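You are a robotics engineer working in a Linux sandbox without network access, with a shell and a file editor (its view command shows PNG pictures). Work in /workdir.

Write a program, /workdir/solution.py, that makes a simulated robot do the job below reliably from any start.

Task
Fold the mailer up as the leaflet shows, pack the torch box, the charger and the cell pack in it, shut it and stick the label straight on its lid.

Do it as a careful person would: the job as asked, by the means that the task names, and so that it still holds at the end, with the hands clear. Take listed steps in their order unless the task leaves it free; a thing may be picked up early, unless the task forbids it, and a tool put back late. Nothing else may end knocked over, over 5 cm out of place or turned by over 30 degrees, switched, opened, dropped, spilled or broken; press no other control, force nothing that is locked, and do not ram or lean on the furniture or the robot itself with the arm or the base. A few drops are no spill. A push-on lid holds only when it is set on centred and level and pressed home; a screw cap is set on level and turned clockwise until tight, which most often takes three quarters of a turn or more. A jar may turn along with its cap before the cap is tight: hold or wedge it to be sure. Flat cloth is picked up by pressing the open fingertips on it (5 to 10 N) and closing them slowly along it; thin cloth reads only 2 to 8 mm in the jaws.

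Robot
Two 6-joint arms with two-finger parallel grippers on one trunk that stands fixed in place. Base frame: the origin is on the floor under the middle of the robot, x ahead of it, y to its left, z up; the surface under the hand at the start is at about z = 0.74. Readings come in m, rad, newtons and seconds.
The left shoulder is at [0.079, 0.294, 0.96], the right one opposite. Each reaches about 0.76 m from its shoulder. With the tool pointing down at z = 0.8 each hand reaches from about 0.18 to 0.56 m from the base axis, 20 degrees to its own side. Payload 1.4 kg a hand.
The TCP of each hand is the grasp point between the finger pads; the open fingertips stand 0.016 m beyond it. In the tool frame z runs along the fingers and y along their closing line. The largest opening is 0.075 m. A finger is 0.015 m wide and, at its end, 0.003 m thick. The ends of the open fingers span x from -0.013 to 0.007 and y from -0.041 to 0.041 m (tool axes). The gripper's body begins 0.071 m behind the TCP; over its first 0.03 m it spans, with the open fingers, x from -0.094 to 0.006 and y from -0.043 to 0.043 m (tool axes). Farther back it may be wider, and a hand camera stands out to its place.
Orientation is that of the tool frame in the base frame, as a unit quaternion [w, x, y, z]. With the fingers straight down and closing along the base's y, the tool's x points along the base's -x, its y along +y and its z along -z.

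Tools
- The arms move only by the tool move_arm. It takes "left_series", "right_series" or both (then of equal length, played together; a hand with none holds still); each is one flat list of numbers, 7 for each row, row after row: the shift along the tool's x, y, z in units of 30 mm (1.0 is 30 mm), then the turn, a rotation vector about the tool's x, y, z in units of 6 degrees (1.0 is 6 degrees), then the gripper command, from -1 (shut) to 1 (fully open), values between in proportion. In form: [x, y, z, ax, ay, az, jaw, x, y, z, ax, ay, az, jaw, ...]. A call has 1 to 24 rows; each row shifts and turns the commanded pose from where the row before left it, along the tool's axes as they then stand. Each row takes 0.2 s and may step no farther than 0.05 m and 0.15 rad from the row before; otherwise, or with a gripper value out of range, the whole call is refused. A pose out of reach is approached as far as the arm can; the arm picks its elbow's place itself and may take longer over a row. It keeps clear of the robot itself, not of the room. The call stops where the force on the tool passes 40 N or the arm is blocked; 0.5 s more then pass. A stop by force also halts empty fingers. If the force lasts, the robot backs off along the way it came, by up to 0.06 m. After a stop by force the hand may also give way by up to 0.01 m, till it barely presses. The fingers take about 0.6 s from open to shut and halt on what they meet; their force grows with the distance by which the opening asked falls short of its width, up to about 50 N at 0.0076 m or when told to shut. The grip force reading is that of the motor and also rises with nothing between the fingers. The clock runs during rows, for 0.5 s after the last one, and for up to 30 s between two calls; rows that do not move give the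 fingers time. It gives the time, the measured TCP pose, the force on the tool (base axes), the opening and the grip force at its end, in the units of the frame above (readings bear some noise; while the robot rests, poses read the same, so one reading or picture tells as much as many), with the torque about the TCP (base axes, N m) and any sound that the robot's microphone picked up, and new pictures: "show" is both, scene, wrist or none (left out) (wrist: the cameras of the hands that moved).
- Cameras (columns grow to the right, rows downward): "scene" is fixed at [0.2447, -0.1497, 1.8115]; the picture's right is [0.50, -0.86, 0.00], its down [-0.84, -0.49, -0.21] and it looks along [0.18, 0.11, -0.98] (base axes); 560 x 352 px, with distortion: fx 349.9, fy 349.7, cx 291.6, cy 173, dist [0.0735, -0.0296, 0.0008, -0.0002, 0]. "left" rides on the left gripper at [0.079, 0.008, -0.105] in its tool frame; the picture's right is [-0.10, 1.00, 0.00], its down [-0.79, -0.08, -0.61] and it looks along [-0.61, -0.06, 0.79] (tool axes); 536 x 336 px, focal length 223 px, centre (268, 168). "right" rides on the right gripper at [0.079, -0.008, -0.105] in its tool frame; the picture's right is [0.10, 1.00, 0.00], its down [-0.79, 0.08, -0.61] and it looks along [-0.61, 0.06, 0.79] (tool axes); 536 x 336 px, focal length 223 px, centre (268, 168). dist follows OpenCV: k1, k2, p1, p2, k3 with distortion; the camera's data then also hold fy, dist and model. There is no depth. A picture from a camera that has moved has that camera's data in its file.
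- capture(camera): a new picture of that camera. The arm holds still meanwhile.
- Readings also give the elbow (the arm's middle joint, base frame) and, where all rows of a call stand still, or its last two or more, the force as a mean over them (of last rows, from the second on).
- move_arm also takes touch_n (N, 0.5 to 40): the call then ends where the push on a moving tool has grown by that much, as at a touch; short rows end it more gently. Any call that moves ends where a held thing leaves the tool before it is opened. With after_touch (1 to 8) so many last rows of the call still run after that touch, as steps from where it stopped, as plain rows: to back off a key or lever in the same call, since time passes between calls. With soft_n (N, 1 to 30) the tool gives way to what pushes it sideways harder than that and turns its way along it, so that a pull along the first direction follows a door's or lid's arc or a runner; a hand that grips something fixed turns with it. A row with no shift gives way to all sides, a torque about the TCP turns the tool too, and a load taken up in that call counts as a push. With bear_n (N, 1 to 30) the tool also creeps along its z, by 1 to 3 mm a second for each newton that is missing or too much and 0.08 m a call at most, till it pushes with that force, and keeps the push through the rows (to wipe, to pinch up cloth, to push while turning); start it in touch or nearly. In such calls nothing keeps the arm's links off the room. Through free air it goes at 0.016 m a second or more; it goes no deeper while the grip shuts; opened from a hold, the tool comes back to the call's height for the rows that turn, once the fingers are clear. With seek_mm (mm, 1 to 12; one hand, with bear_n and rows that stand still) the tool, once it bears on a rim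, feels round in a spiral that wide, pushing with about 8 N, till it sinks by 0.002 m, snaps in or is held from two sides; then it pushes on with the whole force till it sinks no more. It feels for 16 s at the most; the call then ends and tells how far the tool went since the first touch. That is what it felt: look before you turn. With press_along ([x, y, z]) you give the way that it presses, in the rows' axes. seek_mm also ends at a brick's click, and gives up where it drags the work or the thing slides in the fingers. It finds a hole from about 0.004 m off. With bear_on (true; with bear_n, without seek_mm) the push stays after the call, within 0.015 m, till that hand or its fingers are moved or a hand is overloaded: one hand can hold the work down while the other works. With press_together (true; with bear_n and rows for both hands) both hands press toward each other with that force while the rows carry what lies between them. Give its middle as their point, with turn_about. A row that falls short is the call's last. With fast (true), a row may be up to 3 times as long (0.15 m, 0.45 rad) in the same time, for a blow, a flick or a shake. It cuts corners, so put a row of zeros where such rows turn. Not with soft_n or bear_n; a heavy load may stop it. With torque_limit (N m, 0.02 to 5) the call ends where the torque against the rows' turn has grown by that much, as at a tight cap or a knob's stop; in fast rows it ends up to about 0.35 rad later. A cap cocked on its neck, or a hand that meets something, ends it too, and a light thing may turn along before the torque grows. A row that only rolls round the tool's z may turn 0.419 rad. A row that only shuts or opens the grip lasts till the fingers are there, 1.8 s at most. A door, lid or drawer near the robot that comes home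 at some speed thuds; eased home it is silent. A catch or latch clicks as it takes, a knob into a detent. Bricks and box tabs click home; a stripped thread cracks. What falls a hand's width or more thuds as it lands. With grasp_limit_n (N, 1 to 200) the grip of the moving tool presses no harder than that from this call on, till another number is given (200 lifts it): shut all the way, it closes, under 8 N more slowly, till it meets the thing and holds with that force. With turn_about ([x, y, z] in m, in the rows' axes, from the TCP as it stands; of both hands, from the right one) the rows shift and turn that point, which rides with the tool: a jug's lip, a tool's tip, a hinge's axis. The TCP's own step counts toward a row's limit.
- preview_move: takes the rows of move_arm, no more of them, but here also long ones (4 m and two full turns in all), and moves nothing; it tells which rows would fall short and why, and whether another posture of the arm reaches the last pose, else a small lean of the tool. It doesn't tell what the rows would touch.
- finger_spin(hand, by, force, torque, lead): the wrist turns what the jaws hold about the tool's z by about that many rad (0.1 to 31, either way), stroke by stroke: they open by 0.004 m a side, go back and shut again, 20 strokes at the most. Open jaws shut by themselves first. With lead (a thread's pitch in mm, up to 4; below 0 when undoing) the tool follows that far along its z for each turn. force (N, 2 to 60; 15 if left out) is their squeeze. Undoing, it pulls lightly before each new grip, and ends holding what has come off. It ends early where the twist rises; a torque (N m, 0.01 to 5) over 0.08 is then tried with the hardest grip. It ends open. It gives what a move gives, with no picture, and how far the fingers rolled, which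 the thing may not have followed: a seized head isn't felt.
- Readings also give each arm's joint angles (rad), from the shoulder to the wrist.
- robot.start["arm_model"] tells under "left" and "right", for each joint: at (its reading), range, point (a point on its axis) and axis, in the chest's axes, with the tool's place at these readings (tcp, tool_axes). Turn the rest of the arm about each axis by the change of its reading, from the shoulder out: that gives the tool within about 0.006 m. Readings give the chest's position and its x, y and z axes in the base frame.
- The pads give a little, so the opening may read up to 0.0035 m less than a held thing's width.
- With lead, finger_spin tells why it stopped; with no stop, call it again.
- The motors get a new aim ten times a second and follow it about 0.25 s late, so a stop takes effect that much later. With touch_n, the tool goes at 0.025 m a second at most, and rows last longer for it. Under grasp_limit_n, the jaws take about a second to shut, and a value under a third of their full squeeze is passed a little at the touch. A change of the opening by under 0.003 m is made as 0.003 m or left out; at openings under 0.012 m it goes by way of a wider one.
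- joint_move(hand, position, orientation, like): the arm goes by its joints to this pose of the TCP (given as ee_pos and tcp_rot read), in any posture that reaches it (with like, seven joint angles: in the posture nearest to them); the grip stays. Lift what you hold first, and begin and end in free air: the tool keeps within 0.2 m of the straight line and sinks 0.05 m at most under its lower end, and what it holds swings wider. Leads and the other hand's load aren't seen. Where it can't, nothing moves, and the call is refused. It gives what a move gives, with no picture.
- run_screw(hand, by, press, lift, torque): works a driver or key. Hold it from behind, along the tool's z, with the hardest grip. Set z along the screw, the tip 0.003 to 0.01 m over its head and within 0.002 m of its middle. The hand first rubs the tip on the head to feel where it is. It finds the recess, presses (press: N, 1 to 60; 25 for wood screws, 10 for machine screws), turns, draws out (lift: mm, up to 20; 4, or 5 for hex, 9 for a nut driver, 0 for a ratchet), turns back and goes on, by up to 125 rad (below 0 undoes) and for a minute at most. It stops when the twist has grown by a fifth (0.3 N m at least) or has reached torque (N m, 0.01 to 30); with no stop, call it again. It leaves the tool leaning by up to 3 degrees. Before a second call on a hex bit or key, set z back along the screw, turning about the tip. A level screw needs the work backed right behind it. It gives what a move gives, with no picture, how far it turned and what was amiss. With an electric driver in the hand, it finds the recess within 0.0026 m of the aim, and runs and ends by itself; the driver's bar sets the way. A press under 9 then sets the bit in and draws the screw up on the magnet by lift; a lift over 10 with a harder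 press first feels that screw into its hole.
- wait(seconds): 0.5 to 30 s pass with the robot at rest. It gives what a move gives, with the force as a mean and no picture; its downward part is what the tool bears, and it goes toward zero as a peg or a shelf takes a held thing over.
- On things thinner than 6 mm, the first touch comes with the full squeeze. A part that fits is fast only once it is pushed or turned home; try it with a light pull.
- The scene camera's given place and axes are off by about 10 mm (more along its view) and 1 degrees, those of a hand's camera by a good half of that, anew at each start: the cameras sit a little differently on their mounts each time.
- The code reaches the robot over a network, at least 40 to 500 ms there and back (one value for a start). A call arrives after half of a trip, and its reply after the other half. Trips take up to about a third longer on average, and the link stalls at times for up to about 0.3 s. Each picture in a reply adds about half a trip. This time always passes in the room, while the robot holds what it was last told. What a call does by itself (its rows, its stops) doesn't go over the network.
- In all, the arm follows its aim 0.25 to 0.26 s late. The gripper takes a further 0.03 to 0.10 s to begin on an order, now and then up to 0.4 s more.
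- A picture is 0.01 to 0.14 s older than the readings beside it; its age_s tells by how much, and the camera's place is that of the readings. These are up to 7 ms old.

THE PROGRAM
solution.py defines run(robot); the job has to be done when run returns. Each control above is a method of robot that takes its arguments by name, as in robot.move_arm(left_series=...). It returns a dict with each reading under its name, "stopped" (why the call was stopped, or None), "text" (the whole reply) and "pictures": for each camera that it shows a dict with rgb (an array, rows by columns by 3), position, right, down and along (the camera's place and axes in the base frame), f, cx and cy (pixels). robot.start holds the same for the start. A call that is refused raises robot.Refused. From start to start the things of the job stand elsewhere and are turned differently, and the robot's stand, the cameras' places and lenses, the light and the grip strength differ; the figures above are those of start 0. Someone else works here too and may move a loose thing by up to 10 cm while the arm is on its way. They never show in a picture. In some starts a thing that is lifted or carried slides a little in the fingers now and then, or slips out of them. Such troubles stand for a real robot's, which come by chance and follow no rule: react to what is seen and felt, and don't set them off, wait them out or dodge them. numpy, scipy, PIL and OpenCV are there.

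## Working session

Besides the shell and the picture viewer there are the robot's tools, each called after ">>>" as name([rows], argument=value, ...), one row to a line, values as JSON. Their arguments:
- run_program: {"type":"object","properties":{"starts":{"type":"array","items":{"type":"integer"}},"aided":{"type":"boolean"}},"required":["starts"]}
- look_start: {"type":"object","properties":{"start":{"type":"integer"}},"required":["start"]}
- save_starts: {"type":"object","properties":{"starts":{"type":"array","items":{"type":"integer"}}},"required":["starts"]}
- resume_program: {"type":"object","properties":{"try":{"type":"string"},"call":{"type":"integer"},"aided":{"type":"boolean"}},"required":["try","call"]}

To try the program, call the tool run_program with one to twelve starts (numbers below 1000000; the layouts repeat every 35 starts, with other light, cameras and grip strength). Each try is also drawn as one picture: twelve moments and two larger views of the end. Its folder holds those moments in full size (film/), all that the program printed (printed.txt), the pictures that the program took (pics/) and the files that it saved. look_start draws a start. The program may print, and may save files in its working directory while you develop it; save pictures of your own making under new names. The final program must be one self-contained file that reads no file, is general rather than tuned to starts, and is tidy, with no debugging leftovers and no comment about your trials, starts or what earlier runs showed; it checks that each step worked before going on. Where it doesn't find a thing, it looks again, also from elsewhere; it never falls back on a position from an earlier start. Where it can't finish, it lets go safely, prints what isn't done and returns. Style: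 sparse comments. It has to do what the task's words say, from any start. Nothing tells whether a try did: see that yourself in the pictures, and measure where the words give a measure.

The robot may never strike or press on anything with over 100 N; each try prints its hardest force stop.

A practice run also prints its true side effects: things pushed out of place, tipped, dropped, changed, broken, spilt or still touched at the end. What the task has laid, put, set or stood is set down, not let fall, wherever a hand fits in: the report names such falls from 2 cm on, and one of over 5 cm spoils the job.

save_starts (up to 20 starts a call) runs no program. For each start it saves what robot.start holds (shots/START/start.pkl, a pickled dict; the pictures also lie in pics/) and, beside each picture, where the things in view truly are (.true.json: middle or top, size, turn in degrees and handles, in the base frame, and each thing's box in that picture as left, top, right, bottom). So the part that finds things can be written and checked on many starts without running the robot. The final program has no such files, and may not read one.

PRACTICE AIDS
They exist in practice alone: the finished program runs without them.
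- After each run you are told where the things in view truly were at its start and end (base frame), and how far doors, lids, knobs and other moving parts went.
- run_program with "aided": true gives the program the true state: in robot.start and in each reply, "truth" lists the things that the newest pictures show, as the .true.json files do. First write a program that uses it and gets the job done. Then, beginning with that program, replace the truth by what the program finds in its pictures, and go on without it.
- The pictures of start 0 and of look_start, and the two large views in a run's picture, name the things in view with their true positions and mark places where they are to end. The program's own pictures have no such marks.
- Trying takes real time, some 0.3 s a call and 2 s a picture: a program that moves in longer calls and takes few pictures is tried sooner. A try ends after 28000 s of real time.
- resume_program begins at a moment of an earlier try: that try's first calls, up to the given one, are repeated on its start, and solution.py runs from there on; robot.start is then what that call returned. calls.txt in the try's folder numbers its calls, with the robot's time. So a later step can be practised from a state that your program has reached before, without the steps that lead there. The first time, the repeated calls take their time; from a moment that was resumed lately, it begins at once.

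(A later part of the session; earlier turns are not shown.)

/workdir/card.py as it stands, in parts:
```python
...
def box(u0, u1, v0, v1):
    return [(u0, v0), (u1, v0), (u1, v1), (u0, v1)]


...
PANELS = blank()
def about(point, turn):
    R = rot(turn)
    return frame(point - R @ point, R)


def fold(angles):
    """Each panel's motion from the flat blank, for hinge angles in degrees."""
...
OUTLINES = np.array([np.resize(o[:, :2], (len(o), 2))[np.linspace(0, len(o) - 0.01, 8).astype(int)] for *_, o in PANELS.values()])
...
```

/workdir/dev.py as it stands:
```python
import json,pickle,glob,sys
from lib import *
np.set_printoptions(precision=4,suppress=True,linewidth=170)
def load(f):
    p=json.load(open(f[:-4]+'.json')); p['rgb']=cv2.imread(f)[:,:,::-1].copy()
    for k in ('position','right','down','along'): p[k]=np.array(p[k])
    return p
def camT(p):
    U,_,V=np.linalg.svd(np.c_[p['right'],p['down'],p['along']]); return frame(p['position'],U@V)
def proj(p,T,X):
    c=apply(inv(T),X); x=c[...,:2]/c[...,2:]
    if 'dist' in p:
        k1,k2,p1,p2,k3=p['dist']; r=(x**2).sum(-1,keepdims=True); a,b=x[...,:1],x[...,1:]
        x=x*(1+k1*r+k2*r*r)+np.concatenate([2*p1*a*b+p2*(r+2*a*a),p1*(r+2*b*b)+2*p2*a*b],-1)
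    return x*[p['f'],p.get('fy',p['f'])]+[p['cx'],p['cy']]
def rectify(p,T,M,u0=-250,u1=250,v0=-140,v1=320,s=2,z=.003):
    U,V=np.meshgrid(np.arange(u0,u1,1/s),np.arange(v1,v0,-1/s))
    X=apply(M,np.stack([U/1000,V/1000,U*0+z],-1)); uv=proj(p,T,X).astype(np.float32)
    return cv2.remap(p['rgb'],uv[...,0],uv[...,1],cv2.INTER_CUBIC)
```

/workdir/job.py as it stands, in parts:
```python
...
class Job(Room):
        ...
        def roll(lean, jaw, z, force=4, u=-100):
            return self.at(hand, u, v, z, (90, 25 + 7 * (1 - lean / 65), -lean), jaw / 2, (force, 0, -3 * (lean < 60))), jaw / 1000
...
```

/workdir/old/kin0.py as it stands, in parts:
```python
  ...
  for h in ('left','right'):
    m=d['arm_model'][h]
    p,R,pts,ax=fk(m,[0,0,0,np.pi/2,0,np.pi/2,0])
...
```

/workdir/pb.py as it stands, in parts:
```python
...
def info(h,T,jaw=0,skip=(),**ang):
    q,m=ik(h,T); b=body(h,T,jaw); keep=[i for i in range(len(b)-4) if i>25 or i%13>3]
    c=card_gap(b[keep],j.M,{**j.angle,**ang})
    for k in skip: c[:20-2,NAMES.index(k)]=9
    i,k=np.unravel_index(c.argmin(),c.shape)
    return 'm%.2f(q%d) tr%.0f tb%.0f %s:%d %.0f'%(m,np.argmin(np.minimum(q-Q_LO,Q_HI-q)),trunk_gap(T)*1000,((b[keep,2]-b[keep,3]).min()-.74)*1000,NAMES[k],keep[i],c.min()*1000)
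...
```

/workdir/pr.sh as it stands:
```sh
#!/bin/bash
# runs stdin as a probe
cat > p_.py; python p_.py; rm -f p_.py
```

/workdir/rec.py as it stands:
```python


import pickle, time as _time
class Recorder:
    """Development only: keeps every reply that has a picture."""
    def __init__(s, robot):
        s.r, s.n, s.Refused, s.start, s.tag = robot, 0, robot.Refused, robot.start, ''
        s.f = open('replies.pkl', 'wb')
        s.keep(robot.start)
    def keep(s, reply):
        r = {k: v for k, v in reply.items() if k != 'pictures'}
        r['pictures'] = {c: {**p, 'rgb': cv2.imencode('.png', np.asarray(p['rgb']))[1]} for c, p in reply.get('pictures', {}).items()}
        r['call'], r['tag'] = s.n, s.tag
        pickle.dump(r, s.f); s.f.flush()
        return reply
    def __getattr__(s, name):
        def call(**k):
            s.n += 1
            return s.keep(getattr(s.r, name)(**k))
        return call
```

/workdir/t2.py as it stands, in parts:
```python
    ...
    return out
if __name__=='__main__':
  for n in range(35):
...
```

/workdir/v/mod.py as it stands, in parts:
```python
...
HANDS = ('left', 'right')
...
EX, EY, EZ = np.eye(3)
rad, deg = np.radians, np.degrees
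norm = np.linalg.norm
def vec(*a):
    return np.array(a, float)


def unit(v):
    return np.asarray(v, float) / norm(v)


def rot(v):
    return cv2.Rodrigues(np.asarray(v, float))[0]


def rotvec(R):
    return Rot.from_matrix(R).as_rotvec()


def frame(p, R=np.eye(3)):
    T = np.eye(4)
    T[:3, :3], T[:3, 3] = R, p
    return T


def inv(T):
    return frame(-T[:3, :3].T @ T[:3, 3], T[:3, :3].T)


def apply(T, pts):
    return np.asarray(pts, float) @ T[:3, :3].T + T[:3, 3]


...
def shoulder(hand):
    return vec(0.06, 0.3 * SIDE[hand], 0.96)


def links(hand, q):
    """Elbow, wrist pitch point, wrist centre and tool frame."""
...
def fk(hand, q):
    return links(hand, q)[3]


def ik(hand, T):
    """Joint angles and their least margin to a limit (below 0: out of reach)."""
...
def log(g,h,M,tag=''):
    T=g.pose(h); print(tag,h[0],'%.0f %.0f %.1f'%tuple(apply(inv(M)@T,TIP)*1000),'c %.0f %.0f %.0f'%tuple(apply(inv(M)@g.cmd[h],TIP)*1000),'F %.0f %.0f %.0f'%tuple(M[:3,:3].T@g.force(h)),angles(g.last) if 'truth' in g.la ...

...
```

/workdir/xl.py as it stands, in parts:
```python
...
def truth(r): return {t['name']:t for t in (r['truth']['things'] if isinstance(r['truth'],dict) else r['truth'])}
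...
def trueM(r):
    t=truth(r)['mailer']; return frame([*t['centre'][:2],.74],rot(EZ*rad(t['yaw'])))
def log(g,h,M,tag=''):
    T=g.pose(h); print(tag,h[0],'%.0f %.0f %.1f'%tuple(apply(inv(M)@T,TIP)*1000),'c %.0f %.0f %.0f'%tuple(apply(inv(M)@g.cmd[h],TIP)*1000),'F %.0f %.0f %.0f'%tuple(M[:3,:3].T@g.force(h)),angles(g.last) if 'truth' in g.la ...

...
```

```bash
cd /workdir; cat >> dev.py <<'E'
def replies(run):
    out=[]
    with open(f'runs/{run}/replies.pkl','rb') as f:
        while True:
            try: r=pickle.load(f)
            except EOFError: break
            for p in r['pictures'].values(): p['rgb']=cv2.imdecode(p['rgb'],1)
            out.append(r)
    return out
E
./pr.sh <<'E'
from dev import *
R=replies('097_start1')
print([k for k in R[5]], [k for r in R if r['pictures'] and 'time' not in r for k in r][:8])
print({k:v for k,v in R[-1]['pictures']['left'].items() if k!='rgb'}); print(R[-1]['text'][:600]); print(R[-2]['text']); print(R[0]['arm_model']['left'])
ims=[r['pictures']['left']['rgb'] for r in R if 'left' in r['pictures']][1:7]+[r['pictures']['left']['rgb'] for r in replies('097_start22') if 'left' in r['pictures']][1:4]
cv2.imwrite('v/m.png',np.vstack([np.hstack(ims[i:i+3]) for i in (0,3,6)])[:,:,::-1])
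E
```

```text
['stopped', 'text', 'taken', 'truth', 'pictures', 'call', 'tag'] ['stopped', 'text', 'taken', 'truth', 'pictures', 'call', 'tag', 'stopped']
{'position': array([0.3303, 0.0932, 0.8496]), 'right': array([-0.0186,  0.9996,  0.02  ]), 'down': array([ 0.6687, -0.0025,  0.7435]), 'along': array([ 0.7434,  0.0272, -0.6684]), 'f': 223.4, 'cx': 268.0, 'cy': 168.0, 'age_s': 0.022}
taken
time: 96.1
left_ee_pos: [0.4275, 0.0967, 0.7611]
left_tcp_rot: [0.09, -0.057, 0.994, 0.006]
left_ft_force: [-2.0, 1.1, 5.3]
left_torque: [0.1, 0.05, -0.01]
left_width: 0.0
left_finger_force: 39.9
left_joint angles: [0.487, 0.799, 0.0, 1.592, 0.604, 1.676, 0.595]
left_elbow: [0.245, 0.2022, 1.144]
right_ee_pos: [0.3, -0.4514, 1.0]
right_tcp_rot: [-0.002, -0.001, 1.0, -0.004]
right_ft_force: [0.4, 0.7, 0.7]
right_torque: [-0.04, 0.02, 0.02]
right_width: 0.075
right_finger_force: 0.0
right_joint angles: [-0.485, 0.192, 0.0, 1.536, 1.414, 1.58, -0.485]
right_elbow: [0.1217, -0.3331, 1.2191]
left joints allow a turn about the tool's z of: [2.793, -1.396]
chest position: [-0.0001, -0.0002, 0.9601]
chest axes: [[1.0, 0.0, 0.0001], [0.0, 1.0, 0.0], [-0.0001, 0.0, 1.0]]
{'at': [0.46251, 0.13823, 0.0, 1.60151, 1.39661, 1.57429, 0.46181], 'range': [[-2.58309, 3.01942], [-1.53589, 2.05949], [0.0, 0.0], [0.03491, 3.05433], [-1.53589, 1.53589], [0.03491, 3.10669], [-2.05949, 2.05949]], 'point': [[0.06, 0.3, -0.0409], [0.0779, 0.2911, 0.0], [0.0779, 0.2911, 0.0], [0.1105, 0.2748, 0.2615], [0.3356, 0.1625, 0.2794], [0.3713, 0.1448, 0.2056], [0.3362, 0.1624, 0.1701]], 'axis': [[0.0, 0.0, -1.0], [0.4463, 0.8949, 0.0], [0.0, 0.0, 0.0], [0.4463, 0.8949, 0.0], [0.4463, 0.8949, 0.0], [0.8949, -0.4463, 0.005], [-0.006, -0.0008, 1.0]], 'slides': [False, False, False, False, False, False, False], 'tcp': [0.293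, 0.1626, 0.0388], 'tool_axes': [[-1.0, 0.0008, -0.006], [0.0008, 1.0, 0.0009], [0.006, 0.0008, -1.0]]}
```

View /workdir/v/m.png

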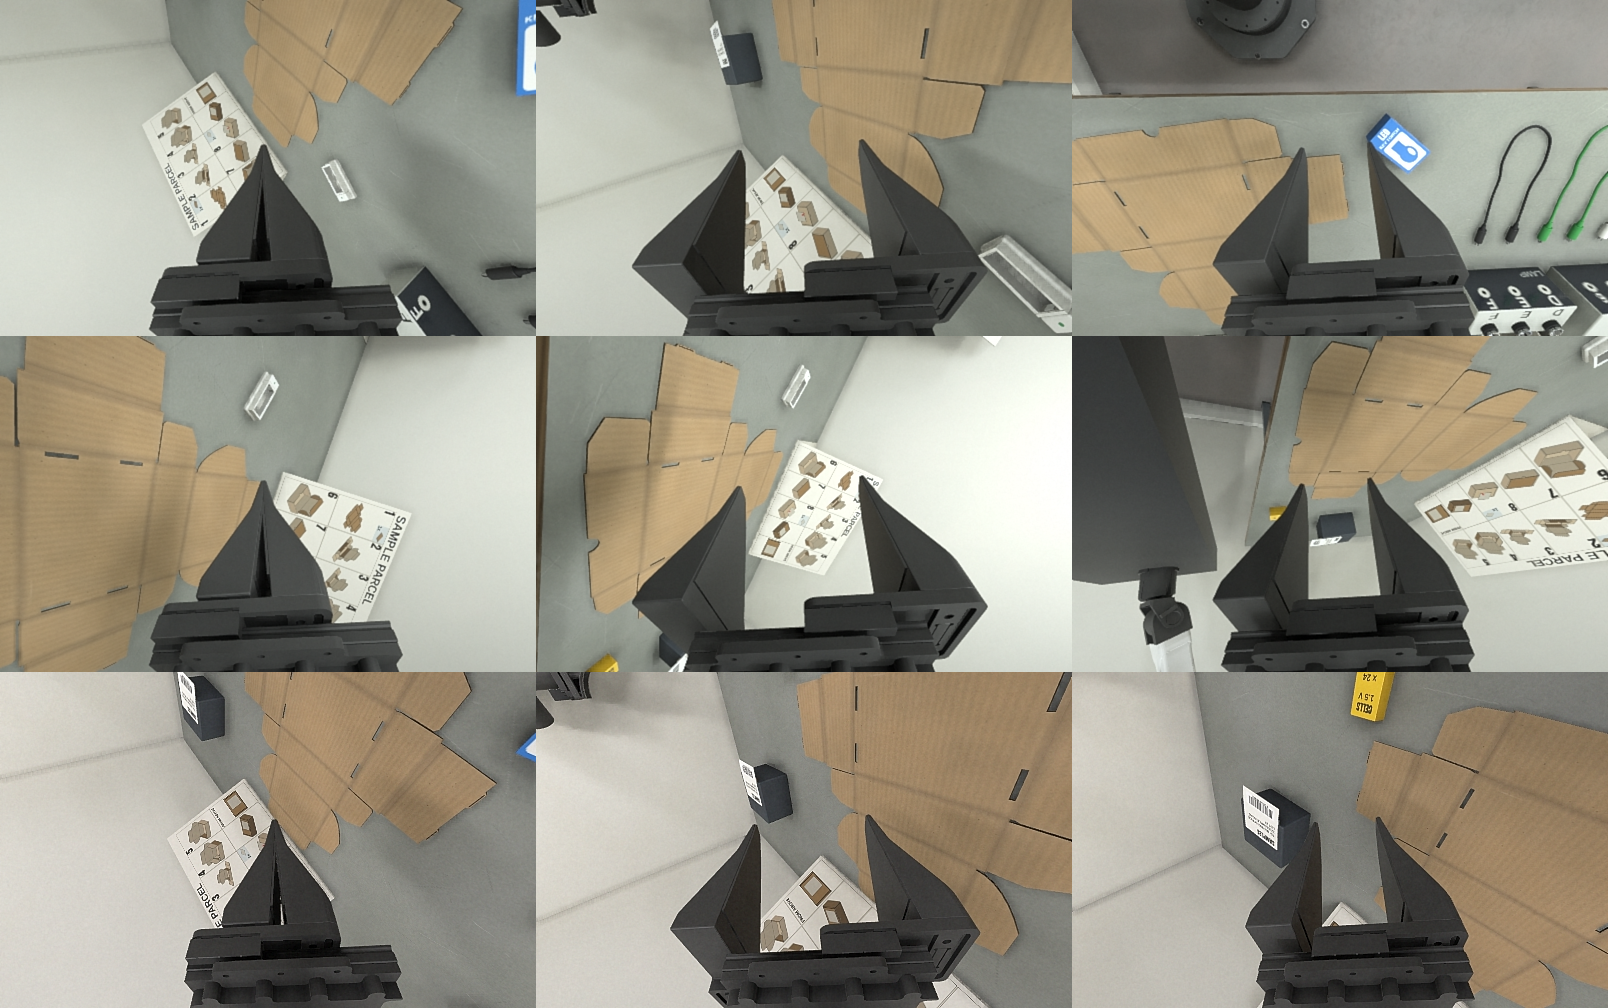

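```bash
cd /workdir; ./pr.sh <<'E'
from dev import *
for run in ('097_start1','097_start9','097_start22','097_start16'):
    R=replies(run); print(run)
    for c in ('scene','left','right'):
        out=[]
        for p in [r['pictures'][c] for r in R if c in r['pictures']][:7]:
            f=cv2.GaussianBlur(p['rgb'].astype(np.float32)+1,(0,0),1.5); rb=np.log(f[...,0]/f[...,2]); gm=np.log(f[...,1]**2/f[...,0]/f[...,2])/2; b=f.mean(2)>70
            g=b&(rb<.3)&(rb>-.3); k=b&(rb>.35)&(rb<1)
            out.append('%.2f %.2f %d|%.2f %.2f %d'%(np.median(rb[g]),np.median(gm[g]),np.median(f[g]),np.median(rb[k]) if k.any() else 0,np.median(gm[k]) if k.any() else 0,np.median(f[k]) if k.any() else 0))
        print(' ',c,'  '.join(out))
R=replies('097_start1'); P=[r['pictures']['left']['rgb'] for r in R if 'left' in r['pictures']]
a=cv2.resize(P[5][0:150,30:270],None,fx=4,fy=4,interpolation=cv2.INTER_NEAREST)
f=a.astype(float); b=np.clip((f[...,0]-f[...,2])*2.5+30,0,255).astype(np.uint8)
cv2.imwrite('v/m.png',np.vstack([a[:,:,::-1],cv2.cvtColor(b,cv2.COLOR_GRAY2BGR)]))
E
```

```text
097_start1
  scene 0.10 0.02 133|0.49 0.05 133  0.10 0.02 136|0.49 0.05 142
  left 0.03 0.05 128|0.43 0.07 135  0.03 0.05 162|0.43 0.07 145  0.04 0.04 168|0.43 0.07 142  0.03 0.04 150|0.42 0.07 160  0.03 0.04 196|0.43 0.07 141  0.03 0.04 210|0.42 0.07 155  0.04 0.04 157|0.42 0.07 144
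  right -0.01 0.05 123|0.39 0.07 135  -0.00 0.05 133|0.39 0.07 151
097_start9
  scene 0.10 0.03 134|0.47 0.06 124  0.09 0.02 132|0.48 0.06 132
  left 0.10 0.04 150|0.49 0.06 133  0.12 0.03 171|0.49 0.06 148  0.11 0.03 174|0.48 0.06 149  0.10 0.04 145|0.49 0.06 139  0.10 0.03 131|0.49 0.06 140  0.11 0.03 204|0.49 0.06 147  0.10 0.03 168|0.49 0.06 138
  right 0.15 0.04 118|0.54 0.06 114  0.16 0.03 134|0.53 0.06 127
097_start22
  scene 0.12 0.02 150|0.51 0.05 144  0.12 0.02 150|0.51 0.05 149
  left 0.05 0.03 138|0.44 0.05 137  0.05 0.02 186|0.44 0.05 134  0.06 0.02 188|0.45 0.05 131  0.07 0.02 168|0.45 0.05 128  0.05 0.02 155|0.44 0.05 136  0.05 0.02 192|0.44 0.04 149  0.05 0.02 196|0.44 0.04 152
  right 0.10 0.03 140|0.47 0.06 138  0.10 0.03 127|0.47 0.05 133
097_start16
  scene 0.06 0.03 132|0.45 0.07 134  0.06 0.04 134|0.45 0.06 142
  left 0.03 0.04 110|0.43 0.07 107  0.05 0.04 136|0.43 0.06 119  0.03 0.04 128|0.43 0.07 112  0.03 0.04 134|0.43 0.06 116  0.06 0.03 151|0.43 0.06 116  0.05 0.03 179|0.44 0.07 110  0.05 0.03 141|0.44 0.07 96
  right 0.10 0.04 126|0.48 0.06 132  0.10 0.03 134|0.48 0.05 142
```

View /workdir/v/m.png

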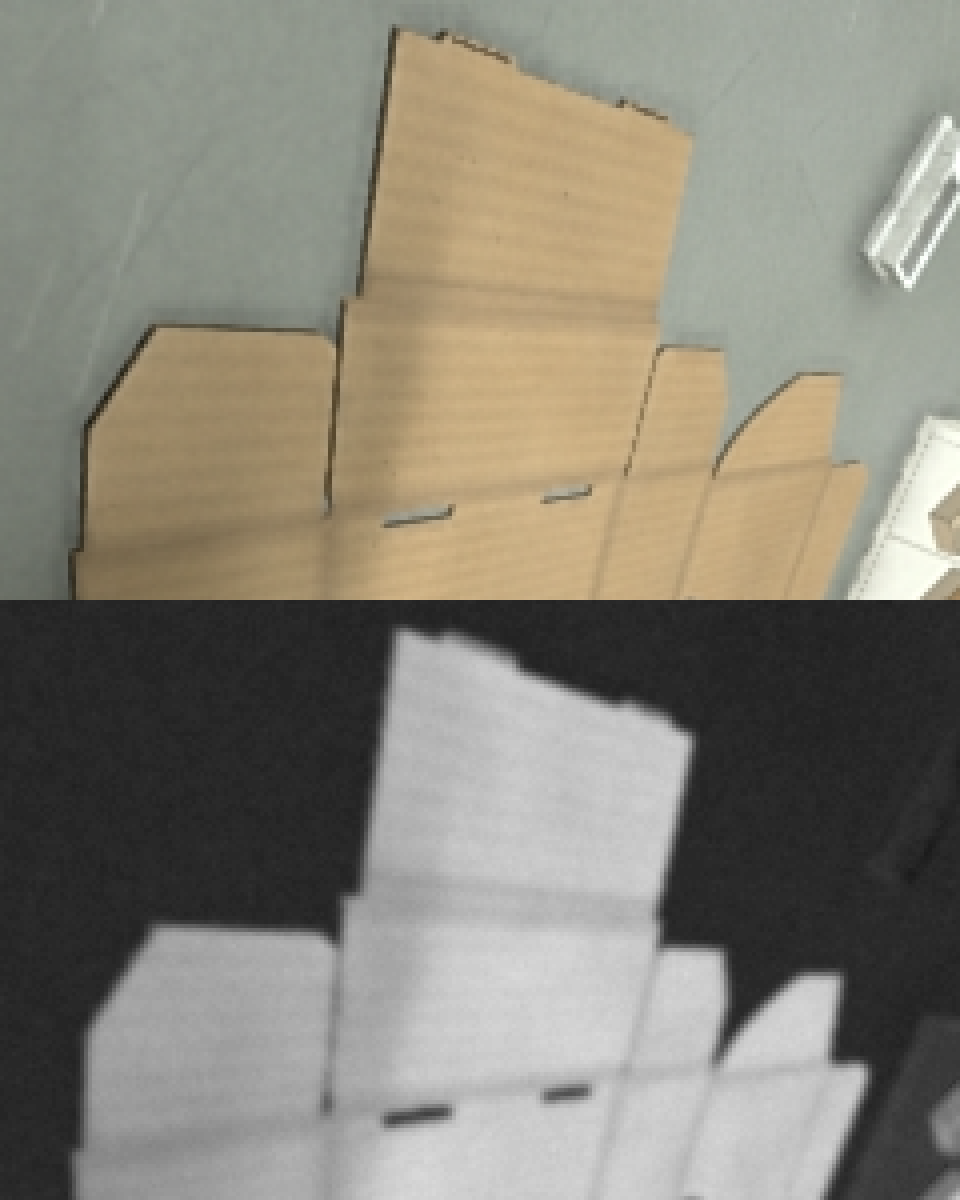

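```bash
cd /workdir; cat > see.py <<'E'


NAMES = list(PANELS)
HINGES = NAMES[1:]
SLOTS = [np.array(box(87.5, 93, 19, 45), float) * [a, b] for a in (-1, 1) for b in (-1, 1)]


def rim(spacing=0.007):
    """Points along the panels' edges: place, way out, and panel."""
    out = []
    loops = [(k, PANELS[name][3][:, :2], 1) for k, name in enumerate(NAMES)] + [(0, slot / 1000, -1) for slot in SLOTS]
    for k, loop, sign in loops:
        for a, b in zip(loop, np.roll(loop, -1, 0)):
            n, normal = int(norm(b - a) / spacing), unit([b[1] - a[1], a[0] - b[0], 0])
            normal *= sign * np.sign(normal[:2] @ (a - loop.mean(0)))
            out += [[*(a + (b - a) * (i + 0.5) / n), 0.0015, *normal, k, sign < 0] for i in range(n)]
    out = np.array(out)
    return out[:, :3], out[:, 3:6], out[:, 6].astype(int), out[:, 7] > 0


RIM, RIM_OUT, RIM_PANEL, RIM_SLOT = rim()


def lineage(name):
    return [name] + lineage(PANELS[name][0]) if name else []


CARRIES = np.array([[hinge in lineage(name) for hinge in HINGES] for name in NAMES])


def frames(M, angles):
    return np.array([M @ T for T in fold(angles).values()])


def strike(F, origin, rays):
    """How far along each ray each panel is met."""
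    o = np.einsum('kji,kj->ki', F[:, :3, :3], origin - F[:, :3, 3])
    d = np.einsum('kji,nj->nki', F[:, :3, :3], rays)
    t = (0.0015 - o[:, 2]) / (d[..., 2] + 1e-12)
    p = (o + t[..., None] * d)[..., None, :2] - OUTLINES
    edge = np.roll(OUTLINES, -1, 1) - OUTLINES
    side = edge[..., 0] * p[..., 1] - edge[..., 1] * p[..., 0]
    return np.where(((side > 0).any(-1) & (side < 0).any(-1)) | (t < 0), np.inf, t)


def colour_cast(picture):
    rgb = cv2.GaussianBlur(np.float32(picture['rgb']) + 1, (0, 0), 1.5)
    hue = np.log(rgb[..., 0] / rgb[..., 2])[rgb.mean(2) > 70]
    low = np.percentile(hue, 15)
    return np.median(hue[(hue > low - 0.1) & (hue < low + 0.17)])


class Shot:
    """A picture whose camera stands at T."""

    def __init__(self, picture, T, cast):
        self.T, self.rgb = T, np.float32(picture['rgb']) + 1
        self.f, self.centre = vec(picture['f'], picture.get('fy', picture['f'])), vec(picture['cx'], picture['cy']) - 0.5
        self.dist = vec(*picture.get('dist', [0] * 5))
        soft = cv2.GaussianBlur(self.rgb, (0, 0), 0.8)
        self.light = self.rgb.mean(2)
        self.tan = self.rgb[..., 0] - self.rgb[..., 2] * np.float32(np.exp(cast))
        self.hue = np.log(soft[..., 0] / soft[..., 2]) - np.float32(cast)
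        self.card = (self.hue > 0.22) & (self.hue < 0.8) & (self.light > 20)
        dark = (soft.mean(2) < 0.55 * np.percentile(self.light, 60)) & ~self.card
        self.dark = cv2.morphologyEx(np.uint8(dark), cv2.MORPH_OPEN, np.ones((5, 5)))

    def project(self, X):
        c = apply(inv(self.T), X)
        x = c[..., :2] / np.maximum(c[..., 2:], 0.005)
        k1, k2, p1, p2, _ = self.dist
        r, a, b = np.minimum((x * x).sum(-1, keepdims=True), 2), x[..., :1], x[..., 1:]
        x = x * (1 + k1 * r + k2 * r * r) + np.concatenate([2 * p1 * a * b + p2 * (r + 2 * a * a), p1 * (r + 2 * b * b) + 2 * p2 * a * b], -1)
        return x * self.f + self.centre

    def rays(self, px):
        K = vec([self.f[0], 0, self.centre[0]], [0, self.f[1], self.centre[1]], [0, 0, 1])
        x = cv2.undistortPoints(np.reshape(px, (-1, 1, 2)).astype(float), K, self.dist)[:, 0]
        return np.c_[x, np.ones(len(x))] @ self.T[:3, :3].T

    def sample(self, image, px, outside=np.nan):
        px = np.float32(px).reshape(len(px), -1, 2)
        return cv2.remap(np.float32(image), px, None, cv2.INTER_LINEAR, borderValue=outside)

    def edges(self, F):
        """The visible rim points: index, place, pixel, normal in the picture, and whether no card lies behind."""
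        P, eye = F[RIM_PANEL], self.T[:3, 3]
        X, out, up = np.einsum('nij,nj->ni', P[:, :3, :3], RIM) + P[:, :3, 3], np.einsum('nij,nj->ni', P[:, :3, :3], RIM_OUT), P[:, :3, 2]
        to_eye = (eye - X) / norm(eye - X, axis=1, keepdims=True)
        facing, edge_shows = (up * to_eye).sum(1), (out * to_eye).sum(1) > 0
        X = X + up * (0.0015 * np.sign(facing) * np.where(edge_shows, 0.5, 1))[:, None]
        px = self.project(X)
        size = np.array(self.light.shape[::-1])
        i = np.flatnonzero((np.abs(facing) > 0.12) & ((X - eye) @ self.T[:3, 2] > 0.03) & (px > 4).all(1) & (px < size - 5).all(1))
        if not len(i):
            return i, X[i], px[i], px[i], i > 0
        X, out, up, px = X[i], out[i], up[i], px[i]
        along = self.project(X + 0.001 * np.cross(up, out)) - px
        normal = along[:, ::-1] * [1, -1] / norm(along, axis=1, keepdims=True)
        normal *= np.sign((normal * (self.project(X + 0.001 * out) - px)).sum(1, keepdims=True))
        depth = (X - eye) @ self.T[:3, 2]
        inner, outer = (strike(F, eye, self.rays(px + normal * s)) for s in (-2, 3))
        seen = inner.argmin(1) == RIM_PANEL[i]
        free = np.isinf(outer.min(1))
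        step = outer.min(1) - depth
        bent = np.abs((F[outer.argmin(1), :3, 2] * up).sum(1)) < 0.9
        keep = seen & np.isfinite(inner.min(1)) & (free | RIM_SLOT[i] | (step > 0.012) | (bent & (step > -0.008)))
        return i[keep], X[keep], px[keep], normal[keep], (free | RIM_SLOT[i])[keep]

    def seek(self, px, normal, free, span):
        """How far along its normal each edge lies in the picture, and how much to trust that."""
        s = np.arange(-span - 5, span + 5.1, 0.5)
        line = px[:, None] + s[:, None] * normal[:, None]
        beside = normal[:, None, ::-1] * [1, -1]
        tan, light = (sum(self.sample(image, line + k * beside) for k in (-1, 0, 1)) / 3 for image in (self.tan, self.light))
        card, dark = self.sample(self.card, line, 0), self.sample(self.dark, line, 1)
        at = lambda a, k: a[:, 10 + k:a.shape[1] - 10 + k]
        outline = (at(tan, -3) - at(tan, 3)) / (0.38 * at(light, -6)) * at(card, -5) * (1 - at(dark, 6)) * (1 - at(dark, 10))
        outline *= at(tan, 5) < 0.6 * at(tan, -5)
        shade = 2 * np.abs(np.log(at(light, -3) / at(light, 3))) * at(card, -6) * at(card, 8)
        strength = np.nan_to_num(np.where(free[:, None], outline, shade))
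        peak = (strength[:, 1:-1] >= strength[:, :-2]) & (strength[:, 1:-1] >= strength[:, 2:])
        score = np.minimum(strength[:, 1:-1], 0.6) * peak * np.exp(-0.7 * (s[11:-11] / span) ** 2)
        j, n = score.argmax(1) + 1, np.arange(len(px))
        a, b, c = strength[n, j - 1], strength[n, j], strength[n, j + 1]
        trust = np.where(free, b > 0.4, 0.3 * (b > 0.22)) * (score.max(1) > 0)
        return s[j + 10] + 0.25 * (a - c) / np.minimum(a - 2 * b + c, -1e-6), trust

    def slopes(self, X, px, normal):
        """How each edge moves across the picture with its point."""
        return np.stack([((self.project(X + 1e-4 * e) - px) * normal).sum(1) for e in np.eye(3)], 1) / 1e-4


def shifted(T, x, pivot):
    return frame(x[:3]) @ about(pivot, x[3:6]) @ T


def pose_of(picture):
    U, _, V = np.linalg.svd(np.c_[picture['right'], picture['down'], picture['along']])
    return frame(picture['position'], U @ V)
E
cat > v/cal1.py <<'E'
from dev import *
exec(open('card.py').read()); exec(open('see.py').read()); exec(open('xl.py').read().split('def log(')[0])
def camfit(s,M,spans=(24,16,10,6,4,3,3)):
    F=frames(M,{}); T0=s.T.copy(); x=np.zeros(6); piv=T0[:3,3]+T0[:3,2]*.14
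    prior=np.diag(1/vec(.012,.012,.012,.07,.07,.07)**2)
    for span in spans:
        i,X,px,n,free=s.edges(F); d,w=s.seek(px,n,free,span); g=s.slopes(X,px,n)
        J=-np.c_[g,np.cross(X-piv,g)]; dx=np.zeros(6)
        for _ in range(6):
            r=d-J@dx; sc=max(.5,span/5); W=w/(1+(r/sc)**2)**2/sc**2*.25
            H=J.T@(J*W[:,None]); dx=np.linalg.solve(H+prior,J.T@(W*d)-prior@x)
        x+=dx; s.T=shifted(T0,x,piv)
    return x,H,piv,(i,px,n,d-J@dx,w)
def draw(s,info):
    i,px,n,r,w=info; im=cv2.resize(np.uint8(s.rgb-1)[:,:,::-1].copy(),None,fx=1,fy=1)
    for p,rr,ww in zip(px,r,w): cv2.circle(im,tuple(int(round(v)) for v in p),1,(0,255,0) if ww and abs(rr)<1 else (0,0,255) if ww else (255,0,0),-1)
    return im
if __name__=='__main__':
  import time
  out={}
  for run in sys.argv[1:]:
    R=replies(run); M=trueM(R[1]) if 'mailer' in truth(R[1]) else trueM(R[0]); ims=[]; last=None; data=[]
    casts={c:colour_cast(R[0]['pictures'][c]) for c in R[0]['pictures']}
    for r in R:
        if 'time' in r: last=r
        for c,p in r['pictures'].items():
            s=Shot(p,pose_of(p),casts[c]); t0=time.time()
            try: x,H,piv,info=camfit(s,M,(24,16,10,6,4,3,3) if c!='scene' else (10,6,4,3,3))
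            except Exception as e: print('fail',e); continue
            ok=(info[4]>0)&(abs(info[3])<1); 
            print(run[-7:],c[0],r['call'],'n',len(ok),ok.sum(),(info[4]>0).sum(),'med %.2f'%np.median(abs(info[3][info[4]>0])),np.round(x[:3]*1000,1),np.round(deg(x[3:]),1),'%.2fs'%(time.time()-t0)) if run==sys.argv[1] else 0
            if c!='scene': ims.append(draw(s,info))
            data.append(dict(cam=c,given=pose_of(p),T=s.T,H=H,piv=piv,ok=ok.sum(),found=(info[4]>0).sum(),reply={k:v for k,v in last.items() if k not in('pictures','text','truth')},tag=r['tag'],info=info))
    pickle.dump((M,data),open(f'v/cal_{run}.pkl','wb'))
    if run==sys.argv[1]: cv2.imwrite('v/m.png',np.vstack([np.hstack(ims[i:i+3]) for i in (2,5,8)]))
E
cp v/cal1.py cal1.py; python cal1.py 097_start1
```

```text
_start1 s 0 n 234 144 146 med 0.13 [-9.3 -1.9 12.4] [-0.3 -0.4  0.3] 0.08s
_start1 r 0 n 228 176 188 med 0.26 [ 11.7  -6.1 -15.2] [-2.1  2.8 -1.4] 0.11s
_start1 l 0 n 252 204 208 med 0.22 [-3.8  2.   0. ] [-0.7  3.   1.9] 0.11s
_start1 s 2 n 234 215 217 med 0.15 [-11.1   0.8  13.2] [-0.5 -0.5  0.3] 0.08s
_start1 r 2 n 140 99 105 med 0.23 [ 12.9   9.2 -10.9] [ 1.5  2.3 -1.2] 0.07s
_start1 l 5 n 165 120 128 med 0.16 [ 0.9 -0.1  7.6] [-3.   0.8  1.7] 0.07s
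_start1 l 8 n 160 112 116 med 0.14 [4.  5.7 6.3] [-2.   2.2  2. ] 0.08s
_start1 l 11 n 211 127 137 med 0.22 [-2.9 -2.1  2.3] [-1.7  2.   2.7] 0.10s
_start1 l 14 n 195 137 146 med 0.28 [-0.9  6.6 -8.3] [0.2 2.7 1.1] 0.10s
_start1 l 17 n 364 150 163 med 0.25 [ 2.   7.2 -7.4] [1.  3.  0.6] 0.13s
_start1 l 20 n 316 194 209 med 0.17 [-1.7  1.7 -4.4] [-0.8  3.   0.4] 0.11s
_start1 l 23 n 252 134 148 med 0.14 [-1.8 -5.5 -4.5] [-2.7  1.4 -0.1] 0.08s
_start1 l 26 n 362 165 193 med 0.19 [-0.8  2.5  2.9] [-2.4  2.3  0.6] 0.12s
_start1 l 29 n 157 81 97 med 0.20 [  0.4  13.5 -11.6] [ 0.4  3.2 -0.6] 0.08s
_start1 l 32 n 306 149 171 med 0.24 [ 1.7 14.4 -2.8] [0.7 3.7 2.3] 0.12s
_start1 l 36 n 276 115 129 med 0.24 [ 1.5 -0.5  1.7] [-2.2  1.5  2.4] 0.11s
_start1 l 39 n 294 183 196 med 0.16 [-0.1 -2.8  0.8] [-2.6  1.9  0.8] 0.11s
_start1 l 42 n 449 229 249 med 0.19 [ 3.7 -1.7  3.6] [-3.6  0.5  0.9] 0.12s
_start1 l 45 n 315 185 193 med 0.19 [  4.4   3.9 -10.1] [ 0.1  2.7 -0.7] 0.11s
_start1 l 49 n 162 76 86 med 0.20 [-1.3  9.3 -2.4] [-0.8  3.3  1.3] 0.07s
```

View /workdir/v/m.png

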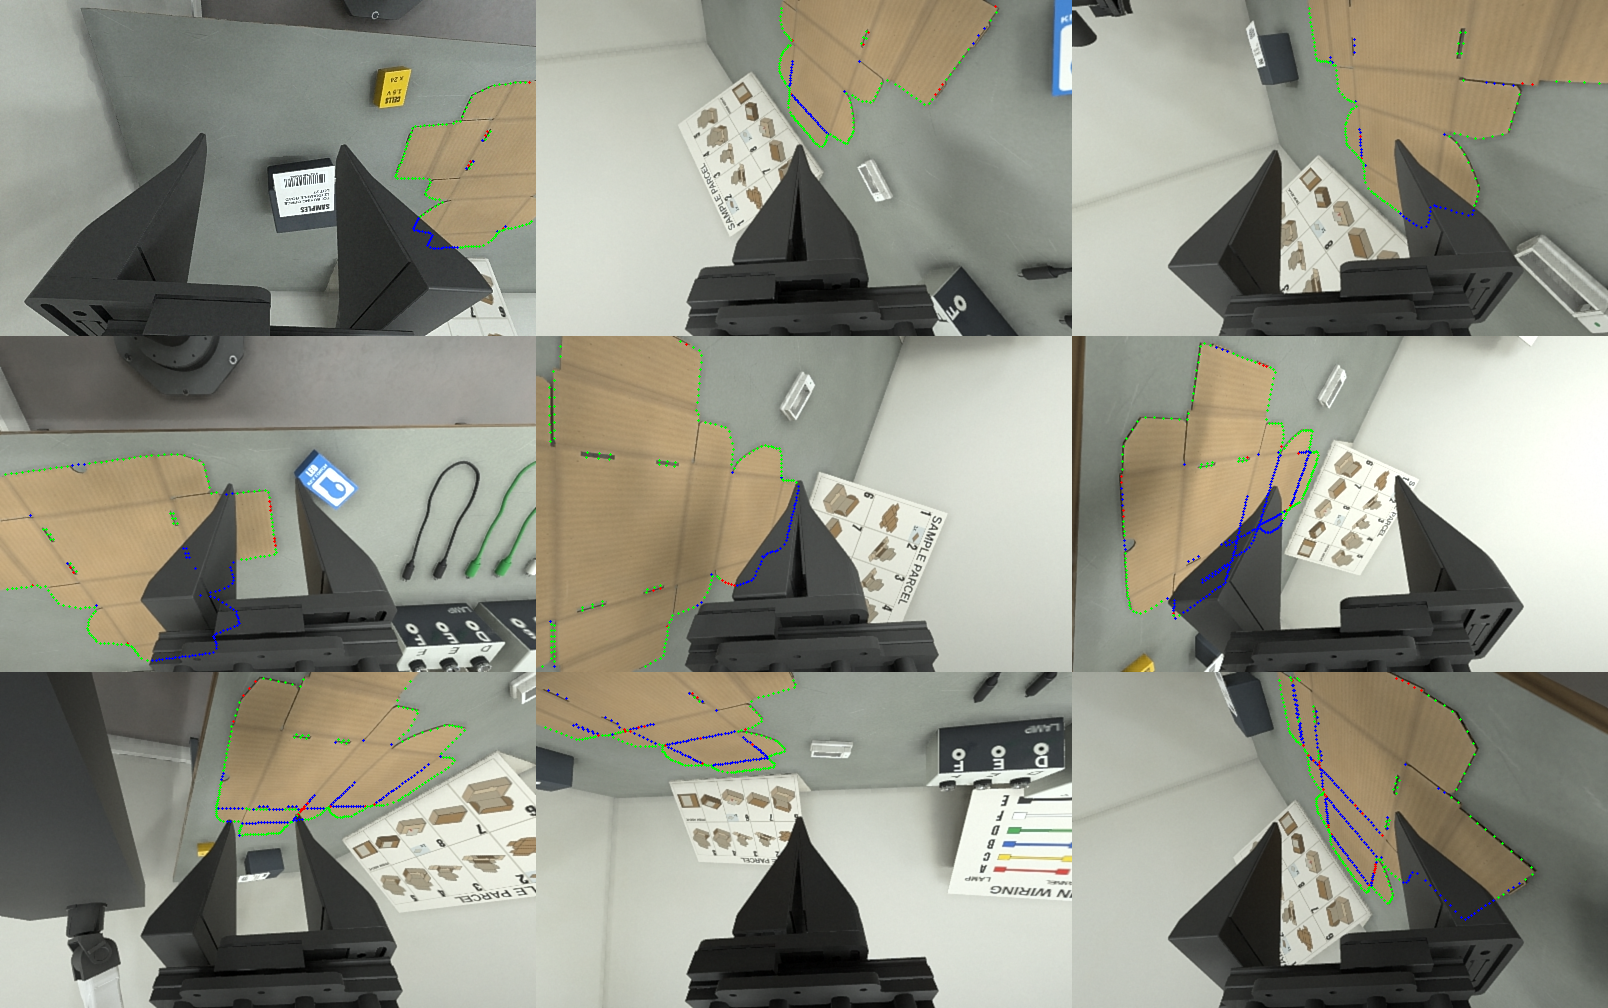

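```bash
cd /workdir; python - <<'E'
s=open('see.py').read()
s=s.replace("""        step = outer.min(1) - depth
        bent = np.abs((F[outer.argmin(1), :3, 2] * up).sum(1)) < 0.9
        keep = seen & np.isfinite(inner.min(1)) & (free | RIM_SLOT[i] | (step > 0.012) | (bent & (step > -0.008)))""","""        behind = F[outer.argmin(1)]
        apart = np.abs(((X - behind[:, :3, 3]) * behind[:, :3, 2]).sum(1) - 0.0015) > 0.008
        bent = np.abs((behind[:, :3, 2] * up).sum(1)) < 0.9
        keep = seen & np.isfinite(inner.min(1)) & (free | RIM_SLOT[i] | ((apart | bent) & (outer.min(1) > depth - 0.008)))""")
open('see.py','w').write(s)
E
python cal1.py 097_start9 097_start1 097_start22 097_start16 | cut -c1-100 | tail -18
cat > cal2.py <<'E'
from cal1 import *
def chain(h,q):
    elbow,pitch,centre,T=links(h,q); A=rot(EZ*q[0]); R=A@rot(EY*(q[1]+q[2]+q[3]-np.pi/2))
    sh=shoulder(h)+A@vec(.02,0,0)
    P=np.array([shoulder(h),sh,elbow,pitch,centre,centre]); ax=np.array([EZ,A[:,1],A[:,1],A[:,1],R[:,2],T[:3,2]])
    mass=[(1.2,(sh+elbow)/2,1),(1.0,(elbow+pitch)/2,2),(.45,pitch,2),(.4,centre,3),(.35,apply(T,[-.044,0,-.15]),4),(.7,apply(T,[-.035,0,-.08]),5)]
    tau=np.array([sum(np.cross(c-P[j],-EZ*9.81*m)@ax[j] for m,c,k in mass if k>=j) for j in range(6)])
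    return P,ax,tau
def tool(r,h):
    w,x,y,z=r[h+'_tcp_rot']; return frame(r[h+'_ee_pos'],Rot.from_quat([x,y,z,w]).as_matrix())
def fitmodel(M,D,h,use,verbose=True):
    items=[]
    for d in D:
        T=tool(d['reply'],h); q=ik(h,T)[0]; P,ax,tau=chain(h,q)
        C=np.linalg.inv(d['H']+np.eye(6)*100)+np.diag(vec(.0007,.0007,.0007,.003,.003,.003)**2)
        items.append((d,T,q,tau,np.linalg.cholesky(np.linalg.inv(C)).T,inv(T)@d['given']))
    sig=dict(off=[.03]*6,mount=[.005]*3+[.012]*3,M=[.001,.001,.008],flex=[1e-9,.004,.004,.02,.02,.05],play=[1e-9]+[.01]*5,gain=[.02]*6,base=[.005]*3+[.01]*3,link=[.003]*4+[.01]*4)
    keys=[k for k in sig if k in use]; S=np.concatenate([sig[k] for k in keys]); ix=np.cumsum([0]+[len(sig[k]) for k in keys])
    def un(z):
        p={k:np.zeros(len(v)) for k,v in sig.items()}; p.update({k:(z*S)[a:b] for k,a,b in zip(keys,ix,ix[1:])}); return p
    def errs(z):
        p=un(z); E=[]
        for d,T,q,tau,W,C in items:
            dq=p['off']+p['flex']*tau+p['play']*np.tanh(tau/vec(1,.5,.5,.1,.1,.03))+p['gain']*(q-vec(0,.6,1.6,.6,0,0))
            U=shifted(fk(h,q+dq)@inv(fk(h,q))@T,p['base'],shoulder(h))@shifted(C,p['mount'],C[:3,3])
            V=shifted(d['T'],vec(p['M'][0],p['M'][1],0,0,0,p['M'][2]),M[:3,3])
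            G=U@inv(V); E.append(np.r_[apply(G,d['piv'])-d['piv'],rotvec(G[:3,:3])])
        return np.array(E)
    o=least_squares(lambda z:np.r_[np.concatenate([it[4]@e for it,e in zip(items,errs(z))]),z],np.zeros(len(S)),loss='soft_l1',f_scale=2)
    E=errs(o.x); p=un(o.x)
    print(' ',h,'+'.join(keys[3:]),'cost %.0f'%o.cost,'rms mm',np.round(np.sqrt((E[:,:3]**2).mean(0))*1000,1),'deg',np.round(deg(np.sqrt((E[:,3:]**2).mean(0))),2))
    if verbose:
        for k in keys: print('      ',k,np.round(deg(p[k]),2) if k in('off','flex','play','gain') else np.round(p[k]*1000,1))
    return p,E
if __name__=='__main__':
  for run in sys.argv[1:]:
    M,data=pickle.load(open(f'v/cal_{run}.pkl','rb')); print(run)
    for h in HANDS:
        D=[d for d in data if d['cam']==h and d['ok']>60 and d['ok']>.7*d['found'] and d['tag']!='touch']
        if len(D)<6: continue
        for use in ([],['flex'],['play'],['gain'],['base'],['flex','play']):
            fitmodel(M,D,h,['off','mount','M']+use,len(use)==2)
E
python cal2.py 097_start1 097_start9 097_start22 097_start16
```

```text
_start9 l 0 n 203 164 182 med 0.29 [-6.3 -4.7  0.8] [ 0.8 -0.7  3.1] 0.11s
_start9 s 2 n 235 207 213 med 0.22 [ -7.2   8.  -12. ] [-0.2 -0.5  0.6] 0.08s
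_start9 r 2 n 116 85 94 med 0.14 [-5.8  0.6  3.6] [-2.3  1.2 -0.2] 0.06s
_start9 l 5 n 151 111 120 med 0.19 [-4.9 -1.   3.3] [1.4 2.2 2. ] 0.08s
_start9 l 8 n 144 113 124 med 0.13 [-4.9 -3.2 -0.6] [-1.2  2.3  1.4] 0.08s
_start9 l 11 n 248 114 125 med 0.23 [2.4 8.6 2.1] [ 0.9 -0.   2.7] 0.11s
_start9 l 14 n 213 162 162 med 0.19 [-0.4  6.7  1.4] [ 1.2 -0.7  3.1] 0.11s
_start9 l 17 n 179 160 162 med 0.22 [-1.2  4.  -1.1] [0.9 1.8 2.2] 0.10s
_start9 l 20 n 244 147 153 med 0.14 [-1.   5.8 -0.1] [-1.5  0.1  2.2] 0.12s
_start9 l 23 n 141 70 74 med 0.15 [-2.3  6.4 -0.5] [-0.8 -0.7  1.9] 0.07s
_start9 l 26 n 171 143 152 med 0.17 [-1.7  4.3 -6. ] [-1.8 -1.5  1.4] 0.10s
_start9 l 31 n 174 142 150 med 0.17 [-2.6  3.8 -5.4] [-1.8 -1.5  1.1] 0.10s
_start9 l 34 n 178 24 24 med 0.14 [-0.1  3.6 -1.3] [-0.1  0.8  2.7] 0.09s
_start9 l 37 n 212 178 189 med 0.34 [-4.8 -0.2 -5.4] [-0.3 -1.8  2.4] 0.11s
_start9 l 40 n 242 74 81 med 0.13 [-0.8  3.8 -6.9] [-0.8 -2.1  1.9] 0.11s
_start9 l 43 n 176 131 144 med 0.24 [-4.6 -1.1 -2.4] [-0.4  1.3  2. ] 0.09s
_start9 l 47 n 251 184 189 med 0.17 [ 3.5  5.8 -2.9] [-2.1  1.8  1.4] 0.12s
_start9 l 52 n 143 87 95 med 0.21 [-2.4  0.9 -3.7] [-0.3 -1.1  2.6] 0.08s
097_start1
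  left  cost 84 rms mm [1.8 2.  1.8] deg [0.37 0.35 0.23]
  left flex cost 63 rms mm [1.5 2.  1.7] deg [0.34 0.3  0.21]
  left play cost 72 rms mm [1.5 2.3 1.9] deg [0.32 0.29 0.22]
  left gain cost 70 rms mm [1.6 1.9 1.8] deg [0.36 0.26 0.25]
  left base cost 38 rms mm [1.  1.4 0.9] deg [0.27 0.24 0.15]
  left flex+play cost 62 rms mm [1.5 2.1 1.7] deg [0.33 0.3  0.21]
       off [ 1.66 -0.08 -0.34  1.99 -2.84 -0.1 ]
       mount [-0.3  1.6  0.1 -7.4  1.4 -1.4]
       M [-4.7  1.2  4. ]
       flex [ 0.    0.05  0.06  0.42  0.23 -0.32]
       play [-0.    0.02 -0.04  0.13  0.01 -0.01]
097_start9
  left  cost 76 rms mm [1.3 2.1 2.1] deg [0.54 0.38 0.24]
  left flex cost 71 rms mm [1.1 2.3 2.1] deg [0.48 0.38 0.23]
  left play cost 68 rms mm [1.2 2.3 2.1] deg [0.48 0.35 0.23]
  left gain cost 70 rms mm [1.4 2.  2.2] deg [0.53 0.37 0.23]
  left base cost 37 rms mm [0.7 1.6 0.9] deg [0.4  0.22 0.23]
  left flex+play cost 67 rms mm [1.2 2.3 2.1] deg [0.49 0.34 0.23]
       off [ 0.17 -0.3  -0.04  0.04  0.31 -2.66]
       mount [ 5.8 -2.1 -0.1 -5.7 -1.3 -4.3]
       M [-0.9  0.3  6.2]
       flex [ 0.    0.02  0.05 -0.05 -0.16 -0.  ]
       play [-0.   -0.03 -0.    0.25 -0.04 -0.04]
097_start22
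  left  cost 87 rms mm [1.3 2.3 2.3] deg [0.28 0.42 0.23]
  left flex cost 76 rms mm [1.2 2.  2. ] deg [0.31 0.38 0.2 ]
  left play cost 81 rms mm [1.1 2.3 2.3] deg [0.32 0.34 0.2 ]
  left gain cost 79 rms mm [1.4 1.9 2.3] deg [0.3  0.34 0.25]
  left base cost 52 rms mm [1.  1.8 1.5] deg [0.14 0.29 0.25]
  left flex+play cost 73 rms mm [1.2 1.9 2. ] deg [0.3  0.4  0.18]
       off [ 0.63 -1.1   0.55  0.17 -1.34  0.73]
       mount [ 10.1  -3.6  -7.   -0.3 -13.8   4.8]
       M [-4.4  1.1 -7.5]
       flex [-0.    0.07  0.07  0.06 -0.15  0.45]
       play [-0.   -0.19  0.06  0.23  0.15  0.21]
097_start16
  left  cost 90 rms mm [1.9 1.7 2.4] deg [0.43 0.43 0.23]
  left flex cost 73 rms mm [1.6 1.8 2.1] deg [0.39 0.39 0.22]
  left play cost 85 rms mm [1.8 1.9 2.3] deg [0.4  0.36 0.23]
  left gain cost 78 rms mm [1.9 1.7 2.2] deg [0.39 0.38 0.24]
  left base cost 37 rms mm [1.4 1.2 0.8] deg [0.24 0.19 0.16]
  left flex+play cost 68 rms mm [1.6 1.9 2.1] deg [0.38 0.34 0.22]
       off [ 0.55 -0.6  -0.    0.01 -0.51 -1.35]
       mount [ -0.4  -0.2  -1.8   1.1 -11.6  -3.2]
       M [-0.7  0.9 -5.5]
       flex [-0.    0.08  0.06  0.15 -0.92 -0.3 ]
       play [-0.   -0.06  0.    0.27  0.25  0.17]
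```

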